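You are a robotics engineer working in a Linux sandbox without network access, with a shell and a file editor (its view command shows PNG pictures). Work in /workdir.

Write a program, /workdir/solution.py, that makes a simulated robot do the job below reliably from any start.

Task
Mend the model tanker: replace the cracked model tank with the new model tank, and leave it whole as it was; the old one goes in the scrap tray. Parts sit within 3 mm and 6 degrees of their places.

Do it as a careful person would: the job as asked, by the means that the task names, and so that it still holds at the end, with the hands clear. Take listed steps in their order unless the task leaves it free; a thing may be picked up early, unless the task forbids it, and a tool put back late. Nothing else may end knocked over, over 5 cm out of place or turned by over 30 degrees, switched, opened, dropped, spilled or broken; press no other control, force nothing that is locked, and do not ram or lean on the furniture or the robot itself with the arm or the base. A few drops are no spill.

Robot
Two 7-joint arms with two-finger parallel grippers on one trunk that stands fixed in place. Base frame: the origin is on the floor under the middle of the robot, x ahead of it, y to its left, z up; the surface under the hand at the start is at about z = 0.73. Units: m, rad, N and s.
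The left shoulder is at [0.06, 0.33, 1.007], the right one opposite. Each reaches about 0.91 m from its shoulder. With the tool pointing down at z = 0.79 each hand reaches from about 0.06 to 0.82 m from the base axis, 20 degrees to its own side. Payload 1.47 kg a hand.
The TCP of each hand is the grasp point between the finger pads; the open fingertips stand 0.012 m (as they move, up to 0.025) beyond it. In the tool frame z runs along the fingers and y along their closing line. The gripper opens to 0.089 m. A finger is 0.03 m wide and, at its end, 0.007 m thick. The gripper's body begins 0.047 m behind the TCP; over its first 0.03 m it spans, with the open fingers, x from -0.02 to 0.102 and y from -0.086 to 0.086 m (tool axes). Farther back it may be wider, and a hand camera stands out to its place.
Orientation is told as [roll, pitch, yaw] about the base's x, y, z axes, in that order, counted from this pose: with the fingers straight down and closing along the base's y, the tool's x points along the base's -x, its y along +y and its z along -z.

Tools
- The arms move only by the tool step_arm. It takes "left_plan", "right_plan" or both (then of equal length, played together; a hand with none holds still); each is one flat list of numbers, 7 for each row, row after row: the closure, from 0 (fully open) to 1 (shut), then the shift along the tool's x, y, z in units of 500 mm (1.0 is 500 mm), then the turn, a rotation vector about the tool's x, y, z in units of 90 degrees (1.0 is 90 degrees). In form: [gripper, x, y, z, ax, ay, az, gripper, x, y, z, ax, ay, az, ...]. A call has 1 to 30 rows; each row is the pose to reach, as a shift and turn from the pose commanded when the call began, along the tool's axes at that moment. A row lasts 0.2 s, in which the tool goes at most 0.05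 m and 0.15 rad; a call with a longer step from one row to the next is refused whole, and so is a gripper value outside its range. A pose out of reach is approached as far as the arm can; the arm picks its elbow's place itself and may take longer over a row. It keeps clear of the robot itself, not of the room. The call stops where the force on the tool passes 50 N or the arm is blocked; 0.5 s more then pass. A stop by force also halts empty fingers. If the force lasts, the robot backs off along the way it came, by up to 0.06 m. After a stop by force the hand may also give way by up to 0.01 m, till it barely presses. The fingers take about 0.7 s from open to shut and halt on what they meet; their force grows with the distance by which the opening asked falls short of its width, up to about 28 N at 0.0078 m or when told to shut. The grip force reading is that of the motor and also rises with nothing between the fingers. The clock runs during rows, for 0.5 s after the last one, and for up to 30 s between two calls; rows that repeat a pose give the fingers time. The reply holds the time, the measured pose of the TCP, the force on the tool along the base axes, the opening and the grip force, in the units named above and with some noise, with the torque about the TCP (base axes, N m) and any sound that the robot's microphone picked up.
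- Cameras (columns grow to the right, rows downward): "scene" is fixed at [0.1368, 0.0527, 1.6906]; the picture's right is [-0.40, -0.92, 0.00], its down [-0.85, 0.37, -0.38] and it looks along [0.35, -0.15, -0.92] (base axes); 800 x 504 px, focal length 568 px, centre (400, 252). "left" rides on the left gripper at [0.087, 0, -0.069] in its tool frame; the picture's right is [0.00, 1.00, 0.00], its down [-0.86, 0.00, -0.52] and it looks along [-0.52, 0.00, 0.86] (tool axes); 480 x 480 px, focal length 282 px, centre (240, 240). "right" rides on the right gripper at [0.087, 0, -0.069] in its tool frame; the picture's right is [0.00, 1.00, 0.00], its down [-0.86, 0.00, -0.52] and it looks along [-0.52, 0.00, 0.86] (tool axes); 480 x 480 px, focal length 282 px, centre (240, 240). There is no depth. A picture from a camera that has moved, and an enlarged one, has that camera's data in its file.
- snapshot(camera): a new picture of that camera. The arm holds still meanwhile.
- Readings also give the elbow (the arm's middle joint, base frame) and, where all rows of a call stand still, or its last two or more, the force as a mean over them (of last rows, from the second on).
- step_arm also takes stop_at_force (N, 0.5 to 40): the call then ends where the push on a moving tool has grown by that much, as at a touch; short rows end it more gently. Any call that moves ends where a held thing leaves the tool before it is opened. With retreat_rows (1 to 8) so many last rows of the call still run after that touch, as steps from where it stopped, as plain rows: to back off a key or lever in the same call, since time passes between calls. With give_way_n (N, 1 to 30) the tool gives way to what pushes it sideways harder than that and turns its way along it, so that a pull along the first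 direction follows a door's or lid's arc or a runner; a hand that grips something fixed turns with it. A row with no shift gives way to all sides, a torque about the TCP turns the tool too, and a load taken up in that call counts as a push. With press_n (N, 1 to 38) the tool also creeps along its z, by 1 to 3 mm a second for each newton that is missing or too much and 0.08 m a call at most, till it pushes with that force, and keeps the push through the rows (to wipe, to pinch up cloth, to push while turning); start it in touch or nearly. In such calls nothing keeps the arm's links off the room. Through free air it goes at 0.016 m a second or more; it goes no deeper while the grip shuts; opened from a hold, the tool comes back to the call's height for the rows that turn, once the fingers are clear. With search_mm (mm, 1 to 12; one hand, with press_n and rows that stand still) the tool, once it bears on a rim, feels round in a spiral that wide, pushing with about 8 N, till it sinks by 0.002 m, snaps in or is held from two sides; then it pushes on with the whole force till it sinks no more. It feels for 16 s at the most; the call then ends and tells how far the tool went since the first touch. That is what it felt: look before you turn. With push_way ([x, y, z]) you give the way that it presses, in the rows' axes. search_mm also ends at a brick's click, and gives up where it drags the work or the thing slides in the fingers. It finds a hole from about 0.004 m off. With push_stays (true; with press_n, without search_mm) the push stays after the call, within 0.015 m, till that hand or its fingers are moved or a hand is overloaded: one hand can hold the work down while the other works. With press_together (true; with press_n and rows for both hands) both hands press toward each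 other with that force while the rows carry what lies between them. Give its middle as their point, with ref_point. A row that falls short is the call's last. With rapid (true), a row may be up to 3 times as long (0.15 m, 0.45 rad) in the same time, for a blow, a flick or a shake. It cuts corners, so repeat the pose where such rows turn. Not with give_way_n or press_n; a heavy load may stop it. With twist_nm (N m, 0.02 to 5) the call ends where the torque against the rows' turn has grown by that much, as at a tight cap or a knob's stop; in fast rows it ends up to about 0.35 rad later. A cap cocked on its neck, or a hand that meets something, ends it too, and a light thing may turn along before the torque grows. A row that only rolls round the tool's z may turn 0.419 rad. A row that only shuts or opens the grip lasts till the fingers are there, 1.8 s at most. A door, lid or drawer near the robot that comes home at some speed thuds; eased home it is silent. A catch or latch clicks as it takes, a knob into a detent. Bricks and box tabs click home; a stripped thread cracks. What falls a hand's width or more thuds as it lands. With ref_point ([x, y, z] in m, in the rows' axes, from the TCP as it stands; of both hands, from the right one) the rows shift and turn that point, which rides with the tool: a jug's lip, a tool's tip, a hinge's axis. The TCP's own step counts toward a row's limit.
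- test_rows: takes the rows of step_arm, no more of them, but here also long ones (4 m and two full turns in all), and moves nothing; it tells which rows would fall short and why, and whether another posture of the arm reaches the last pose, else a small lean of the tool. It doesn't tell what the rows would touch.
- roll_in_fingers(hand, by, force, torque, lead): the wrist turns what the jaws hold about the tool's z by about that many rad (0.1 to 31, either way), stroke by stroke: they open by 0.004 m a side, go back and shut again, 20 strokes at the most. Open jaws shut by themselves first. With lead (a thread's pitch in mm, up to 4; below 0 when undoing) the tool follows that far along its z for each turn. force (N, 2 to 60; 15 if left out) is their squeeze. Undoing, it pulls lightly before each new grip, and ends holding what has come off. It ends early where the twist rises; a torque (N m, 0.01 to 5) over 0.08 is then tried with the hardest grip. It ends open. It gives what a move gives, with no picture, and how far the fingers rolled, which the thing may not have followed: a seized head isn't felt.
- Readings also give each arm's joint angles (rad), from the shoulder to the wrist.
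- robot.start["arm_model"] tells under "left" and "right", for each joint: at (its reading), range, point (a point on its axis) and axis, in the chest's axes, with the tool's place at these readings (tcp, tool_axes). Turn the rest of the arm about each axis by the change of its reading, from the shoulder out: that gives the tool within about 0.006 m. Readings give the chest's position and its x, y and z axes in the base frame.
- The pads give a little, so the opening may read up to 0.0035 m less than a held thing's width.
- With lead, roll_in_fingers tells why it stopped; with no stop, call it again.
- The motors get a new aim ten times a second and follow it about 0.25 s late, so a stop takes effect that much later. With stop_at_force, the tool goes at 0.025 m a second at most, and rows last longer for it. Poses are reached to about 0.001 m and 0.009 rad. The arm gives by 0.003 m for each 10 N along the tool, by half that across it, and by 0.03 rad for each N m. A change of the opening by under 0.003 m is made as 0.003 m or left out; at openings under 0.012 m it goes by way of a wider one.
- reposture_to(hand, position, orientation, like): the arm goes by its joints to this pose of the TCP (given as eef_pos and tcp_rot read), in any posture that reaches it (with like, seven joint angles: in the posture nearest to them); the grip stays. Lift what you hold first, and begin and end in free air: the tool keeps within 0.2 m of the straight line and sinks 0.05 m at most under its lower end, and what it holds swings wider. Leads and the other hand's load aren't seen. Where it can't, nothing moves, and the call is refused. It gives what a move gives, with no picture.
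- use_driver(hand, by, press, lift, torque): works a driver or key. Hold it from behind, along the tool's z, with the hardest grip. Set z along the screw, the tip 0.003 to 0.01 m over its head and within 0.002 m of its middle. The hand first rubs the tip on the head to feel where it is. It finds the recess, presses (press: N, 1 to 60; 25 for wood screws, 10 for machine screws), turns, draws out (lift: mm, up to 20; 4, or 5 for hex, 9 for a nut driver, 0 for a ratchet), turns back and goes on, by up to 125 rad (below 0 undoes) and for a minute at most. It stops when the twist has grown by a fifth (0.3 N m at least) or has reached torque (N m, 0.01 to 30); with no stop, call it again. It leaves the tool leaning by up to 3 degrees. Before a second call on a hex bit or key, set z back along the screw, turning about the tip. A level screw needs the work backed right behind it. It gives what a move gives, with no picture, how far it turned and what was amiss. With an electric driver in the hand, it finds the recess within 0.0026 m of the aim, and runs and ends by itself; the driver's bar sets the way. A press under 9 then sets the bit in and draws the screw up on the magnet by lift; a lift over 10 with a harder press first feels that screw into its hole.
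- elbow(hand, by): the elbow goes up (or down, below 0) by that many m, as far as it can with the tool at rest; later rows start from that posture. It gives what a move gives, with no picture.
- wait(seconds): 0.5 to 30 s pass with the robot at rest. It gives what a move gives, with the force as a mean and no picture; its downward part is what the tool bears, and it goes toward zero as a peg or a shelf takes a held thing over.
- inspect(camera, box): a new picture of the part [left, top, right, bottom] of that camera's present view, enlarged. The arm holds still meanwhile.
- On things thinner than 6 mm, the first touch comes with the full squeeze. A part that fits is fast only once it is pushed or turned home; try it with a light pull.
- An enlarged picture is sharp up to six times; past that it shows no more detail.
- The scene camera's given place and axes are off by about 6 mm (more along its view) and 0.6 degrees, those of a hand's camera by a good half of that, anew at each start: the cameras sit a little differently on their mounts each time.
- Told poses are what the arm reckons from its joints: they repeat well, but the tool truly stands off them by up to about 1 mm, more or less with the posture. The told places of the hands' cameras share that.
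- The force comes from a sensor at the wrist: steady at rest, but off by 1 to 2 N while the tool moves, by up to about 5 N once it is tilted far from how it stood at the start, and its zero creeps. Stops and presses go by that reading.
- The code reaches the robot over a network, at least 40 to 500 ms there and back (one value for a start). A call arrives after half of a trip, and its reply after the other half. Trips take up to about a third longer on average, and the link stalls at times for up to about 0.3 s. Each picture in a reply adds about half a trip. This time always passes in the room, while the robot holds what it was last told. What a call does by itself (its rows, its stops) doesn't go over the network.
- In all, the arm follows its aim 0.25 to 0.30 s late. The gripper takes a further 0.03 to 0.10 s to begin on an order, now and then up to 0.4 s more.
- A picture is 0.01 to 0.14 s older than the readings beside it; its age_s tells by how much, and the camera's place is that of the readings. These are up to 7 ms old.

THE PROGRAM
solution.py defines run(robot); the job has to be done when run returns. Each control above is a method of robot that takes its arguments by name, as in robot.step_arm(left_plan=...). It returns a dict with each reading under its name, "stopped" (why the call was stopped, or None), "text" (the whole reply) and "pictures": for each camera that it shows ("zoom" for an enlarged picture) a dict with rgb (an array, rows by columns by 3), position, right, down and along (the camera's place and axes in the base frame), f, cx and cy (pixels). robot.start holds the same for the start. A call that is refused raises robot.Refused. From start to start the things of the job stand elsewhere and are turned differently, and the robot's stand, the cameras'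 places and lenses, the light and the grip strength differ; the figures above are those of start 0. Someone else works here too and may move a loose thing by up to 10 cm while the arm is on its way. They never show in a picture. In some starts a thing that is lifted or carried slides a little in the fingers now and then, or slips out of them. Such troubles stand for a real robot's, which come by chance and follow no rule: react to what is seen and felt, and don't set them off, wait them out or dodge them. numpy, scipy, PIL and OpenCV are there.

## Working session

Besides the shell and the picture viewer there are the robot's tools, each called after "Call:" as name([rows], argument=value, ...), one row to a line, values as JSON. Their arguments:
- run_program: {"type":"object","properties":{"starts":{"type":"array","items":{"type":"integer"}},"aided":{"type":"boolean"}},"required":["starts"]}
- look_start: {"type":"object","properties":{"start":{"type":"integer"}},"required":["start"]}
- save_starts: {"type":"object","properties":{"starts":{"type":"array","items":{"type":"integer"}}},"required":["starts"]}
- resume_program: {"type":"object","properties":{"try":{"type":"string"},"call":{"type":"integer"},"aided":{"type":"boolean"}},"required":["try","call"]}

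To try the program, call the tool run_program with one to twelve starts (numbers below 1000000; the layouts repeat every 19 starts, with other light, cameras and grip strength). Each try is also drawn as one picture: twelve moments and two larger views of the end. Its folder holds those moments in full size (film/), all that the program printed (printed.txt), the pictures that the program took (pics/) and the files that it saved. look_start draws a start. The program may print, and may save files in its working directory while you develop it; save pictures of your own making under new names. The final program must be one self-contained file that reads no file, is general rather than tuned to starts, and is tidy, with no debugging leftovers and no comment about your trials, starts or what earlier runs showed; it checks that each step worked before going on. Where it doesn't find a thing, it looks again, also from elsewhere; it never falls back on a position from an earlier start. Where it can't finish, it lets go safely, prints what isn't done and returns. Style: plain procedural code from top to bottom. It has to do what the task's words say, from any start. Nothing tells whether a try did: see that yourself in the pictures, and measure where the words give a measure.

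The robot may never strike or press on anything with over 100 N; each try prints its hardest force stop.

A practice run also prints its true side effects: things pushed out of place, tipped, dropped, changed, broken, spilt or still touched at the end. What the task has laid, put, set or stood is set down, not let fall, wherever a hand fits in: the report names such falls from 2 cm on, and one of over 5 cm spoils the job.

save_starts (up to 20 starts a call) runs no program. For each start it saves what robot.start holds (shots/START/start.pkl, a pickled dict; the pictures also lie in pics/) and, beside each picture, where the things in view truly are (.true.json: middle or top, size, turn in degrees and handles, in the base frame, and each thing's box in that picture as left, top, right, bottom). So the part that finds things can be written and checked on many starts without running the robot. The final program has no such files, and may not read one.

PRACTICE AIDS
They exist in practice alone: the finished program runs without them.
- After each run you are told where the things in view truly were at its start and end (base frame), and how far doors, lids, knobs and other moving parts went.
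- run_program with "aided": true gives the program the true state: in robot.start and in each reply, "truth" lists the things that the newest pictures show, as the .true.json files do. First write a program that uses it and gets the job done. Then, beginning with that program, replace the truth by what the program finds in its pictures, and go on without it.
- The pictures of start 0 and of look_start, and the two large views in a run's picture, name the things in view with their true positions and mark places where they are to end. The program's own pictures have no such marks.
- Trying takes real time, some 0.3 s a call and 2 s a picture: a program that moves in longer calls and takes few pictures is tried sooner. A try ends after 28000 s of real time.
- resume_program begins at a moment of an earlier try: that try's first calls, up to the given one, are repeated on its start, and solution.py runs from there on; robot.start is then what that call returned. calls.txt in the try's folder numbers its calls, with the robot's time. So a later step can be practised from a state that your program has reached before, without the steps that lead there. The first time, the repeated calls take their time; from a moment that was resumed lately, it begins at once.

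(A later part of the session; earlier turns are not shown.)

```bash
cd /workdir; for k in 0 10 13; do echo == $k; grep UNCLIP runs/015_start$k/log.txt | cut -c15- | head -24; done; for k in 2 4 5; do echo == $k; grep UNCLIP runs/015_start$k/log.txt | cut -c15- | head -12; done
```

```text
== 0
rear strap 1.2 0 0 dz 1.8 F [0.1, -0.2, 0.2] [0.03, 0.03, -0.01] 
rear strap 2.0 0 0 dz 1.7 F [0.3, -0.5, 0.8] [0.07, 0.04, 0.0] 
rear strap 2.8 0 0 dz 2.6 F [-0.1, -0.4, 0.2] [0.06, 0.0, -0.01] 
rear strap 3.6 0 0 dz 3.6 F [-0.2, -0.4, 0.2] [0.05, -0.02, -0.01] 
rear strap 4.5 0 0 dz 4.8 F [-0.2, -0.5, 0.1] [0.07, -0.03, -0.02] 
rear strap 1.2 0 0 dz 1.5 F [-0.2, -0.6, 1.0] [0.11, 0.03, -0.01] 
rear strap 1.2 0 2 dz 1.9 F [-0.8, -0.2, 1.3] [0.09, 0.04, -0.01] 
rear strap 1.2 0 -2 dz 1.7 F [-1.4, -1.1, 1.6] [0.07, 0.06, -0.01] 
rear strap 1.2 0 4 dz 2.0 F [-0.8, -0.1, 2.4] [0.05, 0.04, -0.02] 
rear strap 1.2 0 -4 dz 1.9 F [-0.9, -2.0, 0.4] [-0.03, 0.06, -0.02] 
rear strap 1.2 0 0 dz 1.5 F [-0.7, -1.3, 0.6] [-0.03, 0.09, -0.01] 
rear strap 1.2 1.5 0 dz 1.9 F [-0.4, -1.4, 0.5] [-0.05, 0.01, 0.01] 
rear strap 1.2 -1.5 0 dz 1.6 F [-0.7, -0.2, 1.1] [0.11, 0.02, -0.02] 
rear strap 1.2 3 0 dz 2.0 F [1.1, -0.6, 0.5] [0.07, 0.03, -0.02] 
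rear strap 1.2 -3 0 dz 1.9 F [-1.8, 0.6, 1.0] [0.06, 0.0, -0.02] 
rear strap 1.2 0 0 dz 1.8 F [-0.5, -1.1, 0.4] [0.04, 0.08, -0.01] 
== 10
rear strap 1.2 0 0 dz 0.5 F [2.7, 0.9, -1.4] [-0.05, -0.03, -0.04] 
rear strap 2.0 0 0 dz 0.5 F [1.6, 0.6, -2.4] [-0.04, 0.01, -0.04] 
rear strap 2.8 0 0 dz 3.4 F [0.1, 0.0, -0.6] [-0.01, -0.01, -0.01] heard: pop
front strap 1.2 0 0 dz 0.2 F [1.1, 0.8, -2.3] [0.0, 0.13, 0.0] 
front strap 2.0 0 0 dz 0.3 F [1.0, 1.0, -4.9] [0.02, 0.05, -0.01] 
front strap 2.8 0 0 dz 0.3 F [0.2, 0.7, -5.5] [0.0, 0.05, 0.0] 
front strap 3.6 0 0 dz 3.6 F [0.3, 0.1, -0.3] [-0.03, 0.03, 0.0] heard: pop
front strap 1.2 0 0 dz 0.6 F [-1.8, 1.3, -1.9] [-0.01, 0.11, -0.01] 
front strap 2.0 0 0 dz 0.5 F [-0.2, 1.3, -4.5] [0.03, 0.04, 0.01] 
front strap 2.8 0 0 dz 1.2 F [0.3, 0.2, -6.4] [0.01, 0.04, 0.01] 
front strap 3.6 0 0 dz 1.4 F [0.4, 0.2, -6.4] [0.0, 0.04, 0.01] 
front strap 4.5 0 0 dz 3.7 F [-1.1, 0.3, -2.9] [-0.14, 0.12, 0.02] 
front strap 1.2 0 0 dz 6.6 F [-4.0, -1.2, 7.3] [-0.11, 0.13, -0.04] 
front strap 1.2 0 2 dz 6.5 F [-3.1, 1.4, 12.4] [-0.29, 0.13, -0.08] 
front strap 1.2 0 -2 dz 5.7 F [-6.1, -1.3, 20.5] [0.0, 0.32, -0.05] 
front strap 1.2 0 4 dz 4.5 F [-4.8, 4.9, 22.5] [-0.18, 0.22, -0.16] 
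front strap 1.2 0 -4 dz 2.1 F [-5.5, 1.8, 24.9] [0.03, 0.07, -0.12] 
front strap 1.2 0 0 dz 1.0 F [-3.3, 6.4, 21.6] [-0.13, 0.07, -0.19] 
front strap 1.2 1.5 0 dz 0.5 F [0.5, 7.5, 19.9] [-0.05, 0.43, 0.09] 
front strap 1.2 -1.5 0 dz -0.7 F [-6.1, 5.1, 19.2] [-0.01, -0.25, -0.23] 
front strap 1.2 3 0 dz -1.9 F [3.4, 8.9, 15.5] [-0.09, 0.66, 0.15] 
front strap 1.2 -3 0 dz -2.8 F [-4.1, 6.0, 16.2] [0.08, -0.49, -0.19] 
front strap 1.2 0 0 dz -3.9 F [-0.9, 7.7, 13.9] [0.11, 0.17, 0.1] 
== 13
rear strap 1.2 0 0 dz -0.2 F [0.5, 0.2, -2.3] [0.05, -0.07, 0.0] 
rear strap 2.0 0 0 dz 0.0 F [0.4, 0.6, -4.4] [0.02, -0.06, -0.04] 
rear strap 2.8 0 0 dz 2.4 F [0.0, 0.1, 0.2] [-0.02, 0.03, -0.01] heard: pop
front strap 1.2 0 0 dz 0.5 F [0.7, -0.6, -1.7] [0.09, -0.06, 0.01] heard: snap
front strap 2.0 0 0 dz 0.4 F [0.4, -1.7, -2.2] [0.07, -0.04, 0.01] heard: snap
front strap 2.8 0 0 dz 0.5 F [1.0, -0.4, -4.7] [0.05, -0.03, 0.0] heard: snap
front strap 3.6 0 0 dz 1.0 F [-0.1, -0.2, -5.9] [0.08, -0.01, -0.01] heard: snap
front strap 4.5 0 0 dz 2.6 F [0.0, -0.4, -6.2] [0.12, -0.01, -0.01] heard: snap
front strap 1.2 0 0 dz 0.2 F [-0.3, -0.8, -3.2] [0.09, 0.05, -0.01] heard: snap
front strap 1.2 0 2 dz 1.4 F [0.4, 0.9, -1.4] [-0.32, 0.01, 0.04] heard: snap
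front strap 1.2 0 -2 dz 1.6 F [-0.7, -2.6, -0.4] [0.45, 0.02, 0.01] heard: snap
front strap 1.2 0 4 dz 1.6 F [0.9, 2.3, -1.1] [-0.36, -0.02, 0.1] heard: snap
front strap 1.2 0 -4 dz 1.7 F [-2.4, -5.6, 1.3] [0.32, 0.09, 0.08] heard: snap
front strap 1.2 0 0 dz 0.4 F [0.6, -2.8, -1.8] [-0.41, 0.01, 0.05] heard: snap
front strap 1.2 1.5 0 dz 1.0 F [0.4, -3.8, -0.2] [-0.15, 0.22, 0.05] heard: snap
front strap 1.2 -1.5 0 dz 1.1 F [0.5, -2.6, -1.7] [-0.17, -0.26, 0.19] heard: snap
front strap 1.2 3 0 dz 2.1 F [-1.9, -3.8, 2.7] [-0.19, 0.61, 0.0] heard: snap
front strap 1.2 -3 0 dz 2.1 F [-0.5, -3.7, 1.6] [-0.01, -0.3, 0.03] heard: snap
front strap 1.2 0 0 dz 0.2 F [-0.9, -3.0, -0.4] [-0.07, -0.12, -0.02] heard: snap
== 2
rear strap 1.2 0 0 dz 0.2 F [0.9, -0.3, -1.1] [-0.05, 0.01, 0.02] 
rear strap 2.0 0 0 dz 0.3 F [0.3, 0.1, -2.9] [-0.08, 0.01, 0.0] 
rear strap 2.8 0 0 dz 3.1 F [0.4, 0.0, 0.0] [0.01, 0.04, 0.01] heard: pop
front strap 1.2 0 0 dz 0.3 F [2.9, 1.2, -1.0] [0.02, -0.01, -0.01] 
front strap 2.0 0 0 dz 0.3 F [3.0, 1.1, -1.2] [0.03, 0.0, -0.02] 
front strap 2.8 0 0 dz 2.6 F [1.1, 0.7, 0.1] [0.06, 0.02, 0.01] heard: pop
front strap 1.2 0 0 dz 0.2 F [1.1, -0.4, -1.8] [0.02, -0.01, 0.01] 
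front strap 2.0 0 0 dz 0.2 F [1.3, -0.5, -4.5] [0.01, -0.03, 0.02] 
front strap 2.8 0 0 dz 0.2 F [0.4, -0.2, -5.3] [0.02, -0.01, 0.02] 
front strap 3.6 0 0 dz 1.5 F [0.0, -0.3, -5.8] [0.09, -0.02, 0.01] 
front strap 4.5 0 0 dz 2.4 F [0.0, -0.4, -6.0] [0.1, -0.01, 0.01] 
front strap 1.2 0 0 dz 0.3 F [-1.1, 0.5, -2.5] [0.03, -0.03, -0.02] 
== 4
rear strap 1.2 0 0 dz 0.4 F [0.5, 0.8, -1.6] [-0.01, 0.07, 0.09] 
rear strap 2.0 0 0 dz 2.8 F [-0.2, 0.2, 0.4] [-0.03, -0.02, 0.0] heard: pop
front strap 1.2 0 0 dz 0.7 F [0.0, 0.1, 0.5] [0.01, -0.01, 0.0] 
front strap 2.0 0 0 dz 0.7 F [0.3, 0.7, -2.0] [0.01, -0.05, 0.0] 
front strap 2.8 0 0 dz 0.7 F [0.2, 0.5, -4.9] [0.05, -0.07, 0.01] 
front strap 3.6 0 0 dz 4.4 F [-0.1, 0.1, 0.0] [-0.02, -0.01, 0.0] heard: pop
front strap 1.2 0 0 dz -0.2 F [0.4, 0.7, -1.1] [0.02, -0.03, -0.01] 
front strap 2.0 0 0 dz -0.2 F [-0.1, 0.7, -3.8] [0.0, -0.07, 0.02] 
front strap 2.8 0 0 dz 0.7 F [-0.5, -0.2, -4.9] [0.09, -0.08, 0.01] 
front strap 3.6 0 0 dz 1.9 F [-0.2, 0.2, -5.7] [0.02, -0.03, 0.0] 
front strap 4.5 0 0 dz 2.4 F [-0.3, 0.1, -5.7] [0.04, -0.04, 0.0] 
front strap 1.2 0 0 dz -0.5 F [-0.8, -0.4, -3.3] [0.03, 0.0, 0.01] 
== 5
rear strap 1.2 0 0 dz 0.0 F [0.5, -0.6, -1.9] [0.02, -0.08, 0.0] 
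rear strap 2.0 0 0 dz 0.5 F [-0.2, 0.0, -3.9] [-0.05, -0.07, -0.04] 
rear strap 2.8 0 0 dz 3.6 F [-1.0, 0.0, 0.5] [0.01, -0.01, 0.0] heard: pop
front strap 1.2 0 0 dz 0.3 F [0.6, -0.3, -2.4] [-0.02, -0.05, 0.01] 
front strap 2.0 0 0 dz 0.4 F [0.4, -0.3, -4.7] [-0.04, -0.09, 0.04] 
front strap 2.8 0 0 dz 0.5 F [-0.3, 0.0, -5.9] [0.02, -0.05, 0.01] 
front strap 3.6 0 0 dz 1.6 F [0.0, 0.1, -5.8] [0.03, 0.0, 0.01] 
front strap 4.5 0 0 dz 2.7 F [-0.1, -0.1, -5.9] [0.07, -0.02, 0.01] 
front strap 1.2 0 0 dz 0.3 F [0.4, 0.2, -4.2] [0.0, 0.0, -0.01] 
front strap 1.2 0 2 dz 1.7 F [-0.3, 0.6, 0.0] [0.0, -0.04, 0.0] heard: pop
front strap 1.2 0 0 dz -0.0 F [0.8, -0.4, -2.1] [0.0, -0.05, 0.03] 
front strap 2.0 0 0 dz -0.0 F [0.4, -0.4, -5.0] [0.0, -0.07, 0.06] 
```

```bash
cd /workdir; awk '/==== new tank/{p=1} p' runs/015_start2/log.txt | grep -v "judge\|view" | head -100 | cut -c1-180
```

```text
 158.9 ==== new tank True
 158.9 plan new tank 0.4 left tilt 0.00 cam 1.0 to [592.6  13.8 784.2 -90.8   0. ] chassis stretch [458, 558]
 164.7       c82 right [ 499.5 -309.2 1060.4] off [-0.5  0.8  0.4] F [-0.7, 0.2, 0.0] open 71.6 elb -0.3211  
 168.7       c83 left [586.7 315.1 838.3] off [ 0.4  0.6 -1.8] F [0.3, -0.4, 0.5] open 72.4 elb 0.2441  
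 168.7 locate new tank 0.79 [ 586.2  313.9  739.3 -105.     0. ] ERR [ 0.2 -1.1  1. ] yaw 0.0 tilt 0
 170.7       c85 left [586.6 314.  824.8] off [ 0.4  0.1 -1. ] F [0.2, -0.1, 0.5] open 72.4 elb 0.241  
 173.7       c86 left [586.3 313.6 779.5] off [ 0.1 -0.3 -1.3] F [0.3, 0.1, 0.7] open 72.4 elb 0.235  
 175.8       c87 left [586.3 313.3 780. ] off [ 0.1 -0.6 -0.8] F [-0.2, -0.1, 0.9] open 53.6 elb 0.235  
 178.2       c88 left [586.1 313.7 789.4] off [-0.1 -0.2 -0.4] F [0.2, -0.2, -0.2] open 53.6 elb 0.237  
 180.2       c89 left [586.5 314.7 840.5] off [ 0.3  0.8 -0.3] F [0.3, -0.3, -0.3] open 53.6 elb 0.2459  
 180.2 hold new tank [0.85, 0.88, 0.87] [ 0.23 -0.05  0.78  0.07  0.06 -0.06]
 180.2 plan new tank 0.0 left tilt 0.00 cam 1.0 to [592.6  13.8 784.2  89.2   0. ] chassis stretch [473, 556]
 186.8       c91 left [592.2  70.1 893.1] off [ 0.9  0.4 -0.9] F [0.2, 0.2, -0.1] open 53.6 elb 0.124  
 189.1       c92 left [593.1  13.9 884. ] off [ 0.6 -0.2 -0.1] F [0.0, -0.1, 0.1] open 53.6 elb 0.1018  
 189.1 hold new tank [0.85, 0.85, 0.85] [ 0.07  0.01  0.14  0.04 -0.09 -0.1 ]
 189.1 locate chassis 0.95 [592.5  12.5 740.7 -90.8   0.1] ERR [-0.3 -1.5  2.2] yaw 0.2 tilt 0
 191.2       c94 left [593.2  12.6 879.4] off [ 0.9 -0.1 -0.7] F [0.3, -0.1, -0.2] open 53.6 elb 0.1011  
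 194.0       c95 left [592.8  13.  836.1] off [ 0.5  0.3 -0.4] F [0.1, -0.2, 0.0] open 53.6 elb 0.0919  
 195.4       c96 left [594.5  11.5 839.5] off [ 0.  -1.3  0.3] F [0.1, -0.1, -0.1] open 53.6 elb 0.106  
 195.4 hold new tank [0.9, 0.9, 0.9] [ 0.03  0.02  0.04  0.03 -0.04 -0.08]
 195.4 locate chassis 0.95 [592.6  12.  739.7 -90.9   0. ] ERR [-0.1 -1.9  1.1] yaw 0.1 tilt 0
 197.8       c98 left [595.2  12.2 835.3] off [ 0.5 -0.2 -0.9] F [0.0, -0.3, -0.1] open 53.6 elb 0.105  
 199.8       c99 left [595.1  11.7 832.4] off [ 0.4 -0.7  0.5] F [0.0, -0.3, 3.0] open 53.6 elb 0.1049  
 199.8 enter (1, -1) (0, 0) depth 4.4 at [-0.58 -0.34  0.5   0.1  -0.27  0.12] F [0.0, -0.3, 3.0]
 202.0       c100 left [597.7  14.7 832.3] off [-0.5 -1.2 -0.3] F [-2.1, -2.1, 0.8] open 53.6 elb 0.107  
 202.0    side F [-2.1, -2.1, 0.8]
 204.1       c101 left [593.6  12.9 828.1] off [-0.1 -0.7 -0.2] F [-2.3, -2.1, 0.3] open 53.6 elb 0.0919  
 204.1    upright F [-2.3, -2.1, 0.3]
 206.3       c102 left [593.5  12.9 825.4] off [ 0.2 -0.3  3.9] F [-0.8, -1.3, 0.3] open 53.6 elb 0.0919  stopped in row 7 (left hand): touch
 206.3    down 0.9 F [-0.8, -1.3, 0.3]
 207.8       c103 left [593.9  13.7 825.6] off [0.4 0.8 0.2] F [0.0, -0.1, 0.4] open 71.6 elb 0.0919  
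 209.7       c104 left [593.8  13.9 885.4] off [0.3 1.  0. ] F [0.1, 0.0, 0.1] open 71.6 elb 0.1049  
 209.7 locate chassis 0.91 [592.9  12.3 740.8 -90.7   0.1] ERR [ 0.1 -1.6  2.2] yaw 0.3 tilt 0
 209.7 locate new tank 0.74 [593.2  12.5 785.   89.3   0.2] ERR [ 0.1 -1.4  1.7] yaw 0.3 tilt 0
 209.7 placed new tank [ 0.14 -0.33 -0.78 -0.18  0.    0.05]
 209.7 ==== front strap True
 209.7 plan front strap 0.1 left tilt 0.00 cam -1.0 to [593.3  48.4 785.7 -90.7   0.1] chassis stretch [363, 544]
 212.9       c106 left [463.8 190.1 849.2] off [-0.3  0.3 -0.2] F [0.4, -0.3, 0.6] open 80.4 elb 0.1359  
 212.9 locate front strap 0.64 [463.2 189.7 739.4 -90.6   0. ] ERR [-0.8 -0.3  0.1] yaw -0.6 tilt 0
 215.3       c108 left [463.4 189.2 833.4] off [ 0.2 -0.5 -0.4] F [0.1, 0.0, 0.5] open 80.4 elb 0.1321  
 218.3       c109 left [463.5 190.1 788.3] off [ 0.3  0.4 -0.5] F [0.1, -0.3, 0.5] open 80.4 elb 0.1221  
 220.4       c110 left [463.6 190.  788.7] off [ 0.4  0.3 -0.1] F [0.0, -0.4, 0.6] open 62.4 elb 0.123  
 222.8       c111 left [463.2 189.5 797.1] off [ 0.  -0.2 -0.7] F [0.3, -0.1, 0.1] open 62.4 elb 0.1251  
 224.9       c112 left [463.8 189.3 848.7] off [ 0.6 -0.4 -0.1] F [0.0, 0.2, -0.1] open 62.4 elb 0.138  
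 224.9 hold front strap [0.79, 0.85, 0.85] [ 0.37  0.08 -0.33  0.03  0.32 -0.01]
 224.9 plan front strap 0.0 left tilt 0.00 cam -1.0 to [593.3  48.4 785.7 -90.7   0.1] chassis stretch [381, 542]
 228.7       c114 left [593.5  48.6 894.9] off [ 0.3 -0.8 -0.4] F [-0.1, -0.2, 0.4] open 62.4 elb 0.111  
 228.7 hold front strap [0.79, 0.8, 0.79] [-0.06  0.02  0.06  0.04 -0.02  0.  ]
 228.7 locate chassis 0.76 [593.1  12.2 740.6 -90.7   0.1] ERR [ 0.2 -1.7  2. ] yaw 0.3 tilt 0
 230.8       c116 left [592.8  48.7 890.8] off [-0.5 -0.5 -0.5] F [0.5, -0.6, 0.1] open 62.4 elb 0.112  
 233.8       c117 left [593.8  49.5 845.4] off [ 0.5  0.3 -0.7] F [0.1, -0.1, 0.4] open 62.4 elb 0.104  
 235.4       c118 left [592.6  41.8 845.2] off [-0.6  0.6 -0.5] F [0.2, 0.0, 0.0] open 62.4 elb 0.09  
 235.4 hold front strap [0.66, 0.65, 0.66] [-0.06 -0.    0.05  0.01  0.01 -0.01]
 235.4 locate chassis 0.79 [593.   12.3 740.8 -90.8   0.2] ERR [ 0.2 -1.5  2.2] yaw 0.2 tilt 0
 237.6       c120 left [593.2  41.6 843.8] off [-0.1  0.2  0. ] F [0.0, -0.1, 0.2] open 62.4 elb 0.09  
 239.6       c121 left [593.5  41.5 839.8] off [0.2 0.1 0.3] F [0.0, -0.4, 1.4] open 62.4 elb 0.0868  
 239.6 enter (1, -1) (0, 0) depth 4.0 at [-0.06  0.26  0.3   0.1  -0.13 -0.2 ] F [0.0, -0.4, 1.4]
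 241.4       c122 left [593.6  39.7 839.8] off [ 0.3  1.8 -0. ] F [-0.4, 2.4, 1.0] open 62.4 elb 0.0868  
 241.4    side F [-0.4, 2.4, 1.0]
 243.9       c123 left [593.4  48.6 838.5] off [-0.   0.4 -0.1] F [0.2, 2.0, 0.1] open 62.4 elb 0.102  
 243.9    upright F [0.2, 2.0, 0.1]
 246.1       c124 left [593.6  48.5 836.1] off [ 0.2 -0.1  3.9] F [0.3, 0.1, 1.1] open 62.4 elb 0.1017  stopped in row 6 (left hand): touch
 246.1    down 0.9 F [0.3, 0.1, 1.1]
 247.8       c125 left [593.5  48.6 836.1] off [-0.1  0.1  0. ] F [0.2, -0.4, 0.3] open 80.4 elb 0.1019  
 249.6       c126 left [593.1  48.5 895.9] off [-0.5  0.  -0.2] F [0.1, -0.2, 0.1] open 80.4 elb 0.1151  
 251.4       c127 left [593.1  48.4 896. ] off [-0.5 -0.1 -0.1] F [0.1, -0.2, 0.2] open 0.0 elb 0.1151  
 252.6       c128 left [593.6  49.1 875.8] off [-0.1  1.   0. ] F [0.3, -0.3, 0.5] open 0.0 elb 0.1121  
 255.5       c129 left [593.   48.1 865.1] off [-0.7 -0.   7.3] F [0.2, -0.1, 0.8] open 0.0 elb 0.1069  stopped in row 9 (left hand): touch
 255.5 press touch True dz 1.3 F [0.2, -0.1, 0.8]
 257.5       c130 left [595.4  48.3 864. ] off [ 2.4  0.2 -1.1] F [-1.9, -0.1, 14.8] open 0.0 elb 0.107  
 257.5    press 14 [ 0.2   1.74 -0.24 -0.8  -0.63 -0.  ] F [-1.9, -0.1, 14.8]
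 259.5       c131 left [595.4  48.3 863.8] off [ 2.4  0.2 -1.3] F [-5.2, 0.3, 21.6] open 0.0 elb 0.107  
 259.5    press 22 [ 0.2   1.74 -0.04 -0.92 -0.74 -0.01] F [-5.2, 0.3, 21.6]
 261.5       c132 left [595.4  48.3 863.6] off [ 2.4  0.2 -1.5] F [-10.1, 1.6, 31.2] open 0.0 elb 0.107  
 261.5    press 30 [ 0.2   1.74  0.16 -0.92 -0.74 -0.01] F [-10.1, 1.6, 31.2]
 263.5       c133 left [595.   48.8 862.8] off [ 2.   0.7 -2.3] F [-15.8, 3.6, 38.5] open 0.0 elb 0.1071 ['heard: snap'] 
 263.5    press 38 [ 0.69  1.33  0.96 -0.69 -0.69 -0.  ] F [-15.8, 3.6, 38.5]
 265.1       c134 left [595.2  48.7 863. ] off [ 1.5  0.6 -8.8] F [-10.5, 2.4, 27.3] open 0.0 elb 0.1081  
 265.1 TROUBLE the left hand fell short of its aim
 265.1 ==== front strap True
 265.1 plan front strap 0.0 left tilt 0.00 cam -1.0 to [593.5  48.4 785.7 -90.8   0.2] chassis stretch [546, 544]
 267.3       c135 left [592.2  46.9 877.4] off [ -1.4  -0.8 -18.5] F [0.2, -0.3, 0.2] open 80.0 elb 0.111  
 267.3 TROUBLE the left hand fell short of its aim
 267.3 ==== front strap True
 267.3 plan front strap 0.0 left tilt 0.00 cam -1.0 to [593.5  48.4 785.7 -90.8   0.2] chassis stretch [546, 544]
 269.3       c136 left [593.9  47.7 896.9] off [0.3 0.  1. ] F [0.2, -0.3, 0.3] open 80.0 elb 0.1149  
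 269.3 locate chassis 0.77 [587.7  16.1 740.7 -89.3   0.1] ERR [-0.6 -1.8  2.1] yaw -0.3 tilt 0
 269.3 locate front strap 0.58 [587.1  52.6 785.7 -89.5   0.2] ERR [-0.8 -1.6  1.4] yaw -0.5 tilt 0
 269.3 plan front strap 0.0 left tilt 0.00 cam -1.0 to [587.2  52.2 785.7 -89.3   0.1] chassis stretch [538, 537]
 271.4       c138 left [587.3  52.3 896. ] off [ 0.1 -0.1  1. ] F [0.0, -0.1, 0.1] open 80.0 elb 0.1159  
 271.4 locate chassis 0.77 [587.6  16.2 740.8 -89.3   0.1] ERR [-0.6 -1.7  2.2] yaw -0.3 tilt 0
 271.4 locate front strap 0.63 [587.1  52.4 785.5 -89.5   0.3] ERR [-0.8 -1.7  1.2] yaw -0.5 tilt 0
 273.7       c140 left [588.2  52.3 879.8] off [ 1.   0.1 -0. ] F [0.1, -0.1, 0.1] open 80.0 elb 0.1128  
 276.6       c141 left [587.9  51.8 834.9] off [ 0.7 -0.4  0.1] F [0.3, -0.2, 0.5] open 80.0 elb 0.103  
 278.6       c142 left [587.6  52.  835. ] off [ 0.4 -0.2  0.2] F [0.3, -0.2, 0.5] open 62.4 elb 0.103  
 280.0       c143 left [587.6  52.  835. ] off [ 0.4 -0.2 -1. ] F [1.1, -0.4, -1.8] open 62.4 elb 0.103  
 280.0 UNCLIP front strap 1.2 0 0 dz 0.2 F [1.1, -0.4, -1.8] [0.02, -0.01, 0.01] 
 281.3       c144 left [587.5  52.  835. ] off [ 0.3 -0.2 -1.8] F [1.3, -0.5, -4.5] open 62.4 elb 0.103  
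 281.3 UNCLIP front strap 2.0 0 0 dz 0.2 F [1.3, -0.5, -4.5] [0.01, -0.03, 0.02] 
 282.5       c145 left [587.5  52.  835. ] off [ 0.3 -0.2 -2.6] F [0.4, -0.2, -5.3] open 62.4 elb 0.103  
```

```bash
cd /workdir; for k in 0 13; do grep -B7 -A1 -m1 "UNCLIP $([ $k = 0 ] && echo rear || echo front)" runs/015_start$k/log.txt | grep -v judge| cut -c1-170; echo; done; grep -n "heard\|TROUBLE\|press\|enter\|down\|placed\|stand" runs/015_start10/log.txt | cut -c1-190 | head -50; grep -A12 "UNCLIP front strap 3.6 0 0 dz 1.4" runs/015_start10/log.txt | cut -c1-170; for k in 4 5; do grep -h "press\|enter\|  down" runs/015_start$k/log.txt | cut -c1-150 | head -24; done
```

```text
  51.1 locate chassis 0.84 [421.2   2.3 738.2 -86.7   0.1] ERR [ 0.1  0.3 -0.4] yaw 0.3 tilt 0
  51.1 locate rear strap 0.67 [423.2 -33.9 783.1 -86.7   0.1] ERR [ 0.2  0.1 -1.2] yaw 0.3 tilt 0
  52.6       c32 left [423.2 -33.7 877.6] off [0.  0.2 0.2] F [-0.4, -0.6, 0.1] open 79.9 elb 0.2589  
  55.4       c33 left [423.6 -33.9 832.3] off [ 0.4 -0.  -0.1] F [0.1, -0.5, 0.4] open 79.9 elb 0.2488  
  57.0       c34 left [423.7 -33.9 832.9] off [ 0.5 -0.   0.5] F [-0.1, -0.3, 0.1] open 62.4 elb 0.2499 ['heard: pop'] 
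  58.1       c35 left [423.8 -34.  834.2] off [ 0.6 -0.1  0.6] F [0.1, -0.2, 0.2] open 62.4 elb 0.2501  
  58.1 UNCLIP rear strap 1.2 0 0 dz 1.8 F [0.1, -0.2, 0.2] [0.03, 0.03, -0.01] 
  59.0       c36 left [423.9 -34.  834.1] off [ 0.7 -0.1 -0.3] F [0.3, -0.5, 0.8] open 62.4 elb 0.2501  

  82.9 locate front strap 0.60 [542.    4.1 783.5 -90.7   0.1] ERR [-1.   0.1 -0.8] yaw 0.3 tilt 0
  84.5       c51 right [542.    4.1 877.6] off [-0.   0.  -0.2] F [-0.2, -0.1, 0.2] open 80.3 elb -0.2169  
  87.2       c52 right [541.8   3.7 832.5] off [-0.2 -0.4 -0.3] F [0.0, -0.2, 0.3] open 80.3 elb -0.2079  
  88.9       c53 right [542.2   3.9 833. ] off [ 0.2 -0.2  0.2] F [0.1, -0.3, 0.2] open 62.4 elb -0.2068 ['heard: pop'] 
  90.0       c54 right [542.2   3.2 833.3] off [ 0.2 -0.9 -0.7] F [0.7, -0.6, -1.7] open 62.4 elb -0.2082 ['heard: snap'] 
  90.0 UNCLIP front strap 1.2 0 0 dz 0.5 F [0.7, -0.6, -1.7] [0.09, -0.06, 0.01] heard: snap
  90.9       c55 right [542.2   3.2 833.2] off [ 0.2 -0.9 -1.6] F [0.4, -1.7, -2.2] open 62.4 elb -0.2069  

47:  43.2 stand True dz -1.0
70:  60.4       c38 right [527.4 -46.  835.8] off [-0.6  0.1  0.6] F [0.1, 0.0, -0.6] open 62.4 elb -0.2669 ['heard: pop'] 
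71:  60.4 UNCLIP rear strap 2.8 0 0 dz 3.4 F [0.1, 0.0, -0.6] [-0.01, -0.01, -0.01] heard: pop
82:  73.0 stand True dz -0.4
109:  88.3       c57 right [526.6  27.5 836.8] off [ 0.1  0.1 -0. ] F [0.3, 0.1, -0.3] open 62.4 elb -0.2741 ['heard: pop'] 
110:  88.3 UNCLIP front strap 3.6 0 0 dz 3.6 F [0.3, 0.1, -0.3] [-0.03, 0.03, 0.0] heard: pop
121:  98.2 stand True dz 5.9
122:  98.2 TROUBLE the front strap found no firm place to stand
130: 104.5 stand True dz -0.6
160: 125.6 stand True dz 0.8
168: 128.0 placed cracked tank [ 0.45 -0.44  0.06  0.06  0.22 -0.31]
198: 158.0 enter (1, 1) (0, 0) depth 3.7 at [ 0.35  0.67  0.03  0.05  0.02 -0.17] F [0.3, 0.0, -0.3]
204: 163.2    down -0.2 F [-0.6, 0.0, -0.3]
212: 165.9 placed new tank [ 0.65  0.36 -1.71  0.21  0.17 -0.  ]
245: 194.0 enter (1, -1) (0, 0) depth 5.7 at [ 0.03  0.53  2.07  0.31 -0.03 -0.15] F [0.2, 0.4, 0.0]
251: 198.8    down 6.1 F [0.2, 0.0, 0.3]
260: 204.3 enter (1, -1) (0, 0.6) depth 3.7 at [-0.29 -0.49 -0.06 -0.17 -0.15 -0.02] F [-0.1, 0.3, 0.8]
266: 209.5    down 0.1 F [-0.3, 0.7, 0.4]
272: 216.7 press touch True dz 1.4 F [0.0, 0.3, 0.8]
274: 218.2    press 14 [ 1.6   1.57 -0.84 -0.4   0.17  0.11] F [-1.7, -1.8, 13.7]
276: 219.8    press 22 [ 2.61  1.19 -0.55 -0.46  0.06  0.11] F [-5.8, -3.7, 23.0]
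277: 221.4       c145 right [528.1  27.3 861.4] off [ 0.2  2.4 -1.5] F [-9.2, -6.8, 30.1] open 0.0 elb -0.283 ['heard: snap'] 
278: 221.4    press 30 [ 2.82  0.5   0.06 -0.57 -0.    0.  ] F [-9.2, -6.8, 30.1]
280: 222.7 TROUBLE the right hand fell short of its aim
284: 224.4 TROUBLE the right hand fell short of its aim
 236.6 UNCLIP front strap 3.6 0 0 dz 1.4 F [0.4, 0.2, -6.4] [0.0, 0.04, 0.01] 
 237.4       c159 right [536.2  31.7 836.7] off [ 0.2  0.3 -0.8] F [-1.1, 0.3, -2.9] open 62.8 elb -0.277  
 237.4 UNCLIP front strap 4.5 0 0 dz 3.7 F [-1.1, 0.3, -2.9] [-0.14, 0.12, 0.02] 
 238.8       c160 right [536.3  32.9 839.6] off [0.3 1.5 5.4] F [-4.0, -1.2, 7.3] open 62.4 elb -0.2771  
 238.8 UNCLIP front strap 1.2 0 0 dz 6.6 F [-4.0, -1.2, 7.3] [-0.11, 0.13, -0.04] 
 240.8       c161 right [536.3  32.5 839.5] off [0.3 2.9 5.3] F [-3.1, 1.4, 12.4] open 62.4 elb -0.2821  
 240.8 UNCLIP front strap 1.2 0 2 dz 6.5 F [-3.1, 1.4, 12.4] [-0.29, 0.13, -0.08] 
 242.6       c162 right [536.2  33.3 838.7] off [0.2 0.2 4.5] F [-6.1, -1.3, 20.5] open 62.4 elb -0.271  
 242.6 UNCLIP front strap 1.2 0 -2 dz 5.7 F [-6.1, -1.3, 20.5] [0.0, 0.32, -0.05] 
 244.8       c163 right [536.1  32.1 837.4] off [0.1 4.2 3.3] F [-4.8, 4.9, 22.5] open 62.4 elb -0.287  
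 244.8 UNCLIP front strap 1.2 0 4 dz 4.5 F [-4.8, 4.9, 22.5] [-0.18, 0.22, -0.16] 
 247.0       c164 right [536.3  33.4 835. ] off [ 0.3 -1.4  1. ] F [-5.5, 1.8, 24.9] open 62.4 elb -0.2641  
 247.0 UNCLIP front strap 1.2 0 -4 dz 2.1 F [-5.5, 1.8, 24.9] [0.03, 0.07, -0.12] 
 189.8 enter (-1, -1) (0, 0) depth 3.6 at [ 0.71  0.07  0.22  0.22 -0.32 -0.1 ] F [0.1, -0.1, 0.3]
 196.0    down 0.0 F [-0.4, 0.5, 0.3]
 229.0 enter (-1, -1) (0, 0) depth 4.5 at [-0.68 -0.58  0.95 -0.13 -0.04  0.17] F [-0.5, 0.6, 0.6]
 234.9    down 1.6 F [-0.5, 0.0, 0.8]
 243.9 press touch True dz 0.9 F [-0.1, 0.3, 1.2]
 245.8    press 14 [-1.41 -1.87 -0.32  0.34 -0.11  0.  ] F [-2.8, -2.1, 14.5]
 247.7    press 22 [-1.79 -1.73 -0.32  0.34 -0.11  0.  ] F [-7.0, -3.6, 22.1]
 249.6    press 30 [-2.75 -1.32 -0.02  0.4  -0.23  0.12] F [-9.9, -4.9, 30.4]
 251.6    press 38 [-3.22 -1.07  0.98  0.4  -0.11  0.  ] F [-12.8, -7.4, 37.6]
 294.9 enter (1, -1) (0, 0) depth 4.0 at [-0.17 -0.19  0.3   0.11  0.09  0.03] F [-0.2, 0.2, 0.9]
 301.1    down 0.8 F [-0.3, -0.1, 0.8]
 310.1 press touch True dz 1.3 F [-0.5, 0.0, 0.9]
 312.0    press 14 [ 1.39  1.75 -0.61 -0.46  0.11  0.  ] F [-1.8, -1.7, 14.1]
 313.9    press 22 [ 1.91  1.59 -0.42 -0.57  0.11  0.  ] F [-4.9, -3.0, 21.0]
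 315.8    press 30 [ 2.24  1.11 -0.62 -0.63  0.06  0.  ] F [-8.6, -5.8, 30.0]
 317.7    press 38 [ 2.46  0.92  0.88 -0.52 -0.06 -0.  ] F [-13.5, -9.0, 36.8]
 358.0 enter (1, -1) (0, 0) depth 4.0 at [-0.34 -0.35  0.24 -0.05 -0.29  0.18] F [-0.6, 0.0, 0.9]
 364.3    down 0.4 F [-0.2, 0.2, 0.8]
 373.1 press touch True dz 1.2 F [-0.7, 0.0, 1.1]
 375.0    press 14 [ 0.7   1.12 -1.04 -0.4  -0.    0.17] F [-3.7, -2.5, 14.7]
 376.9    press 22 [ 1.22  0.75 -0.94 -0.46 -0.12  0.11] F [-7.3, -5.0, 23.6]
 378.9    press 30 [ 2.02  0.79 -0.63 -0.46 -0.23  0.23] F [-11.1, -7.0, 30.6]
 380.8    press 38 [ 2.53  0.52 -0.53 -0.57 -0.23  0.23] F [-12.5, -8.3, 37.1]
 421.3 enter (1, -1) (0, 0) depth 4.0 at [ 0.    0.1   0.3   0.1  -0.19 -0.03] F [-0.4, 0.2, 0.8]
 188.7 enter (-1, -1) (0, 0) depth 3.9 at [ 0.15 -0.11  0.12  0.17  0.14 -0.11] F [-0.2, -0.2, -0.2]
 194.7    down -0.4 F [-1.3, 1.6, 0.8]
 226.1 enter (-1, -1) (0, 0) depth 5.4 at [-0.31  0.33  1.8   0.07  0.02 -0.16] F [-0.3, -0.4, 0.0]
 230.9    down 5.3 F [0.3, -1.1, 1.0]
 237.8 enter (-1, -1) (0, 0.6) depth 5.2 at [ 0.41 -0.57  1.41 -0.1   0.06 -0.2 ] F [-0.6, -0.4, 0.0]
 242.6    down 5.8 F [-0.6, 0.0, 1.4]
 248.8 enter (1, -1) (0, -0.6) depth 3.6 at [-0.01 -0.06 -0.1  -0.1  -0.04 -0.25] F [0.2, -0.1, 0.4]
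 254.3    down 0.3 F [-0.2, 0.0, 1.0]
 262.1 press touch True dz 1.1 F [-0.1, 0.0, 1.0]
 263.8    press 14 [-0.28  1.98 -0.63 -0.46 -0.    0.  ] F [-3.1, 0.9, 13.8]
 265.5    press 22 [-0.38  2.09 -0.33 -0.46 -0.    0.  ] F [-7.4, 2.2, 22.4]
 267.2    press 30 [-0.57  2.09 -0.23 -0.46  0.06  0.  ] F [-11.2, 3.9, 30.4]
 269.0    press 38 [-0.77  2.1  -0.13 -0.57  0.17  0.  ] F [-14.9, 5.3, 38.5]
 302.4 enter (1, -1) (0, 0) depth 4.0 at [-0.14 -0.55  0.28 -0.06  0.36 -0.  ] F [0.0, 0.1, 0.3]
 308.2    down 0.7 F [-0.1, -0.2, 1.1]
 316.1 press touch True dz 1.1 F [-0.1, -0.1, 1.1]
 317.8    press 14 [-0.5   0.94 -0.32 -0.46 -0.11 -0.  ] F [-3.3, 0.8, 14.3]
 319.5    press 22 [-0.6   0.94 -0.12 -0.57 -0.    0.11] F [-7.1, 2.1, 22.3]
 321.2    press 30 [-0.91  0.85 -0.02 -0.57  0.11  0.06] F [-11.0, 3.5, 30.8]
 322.9    press 38 [-1.41  0.85  0.08 -0.46  0.17  0.06] F [-16.1, 5.1, 38.2]
```

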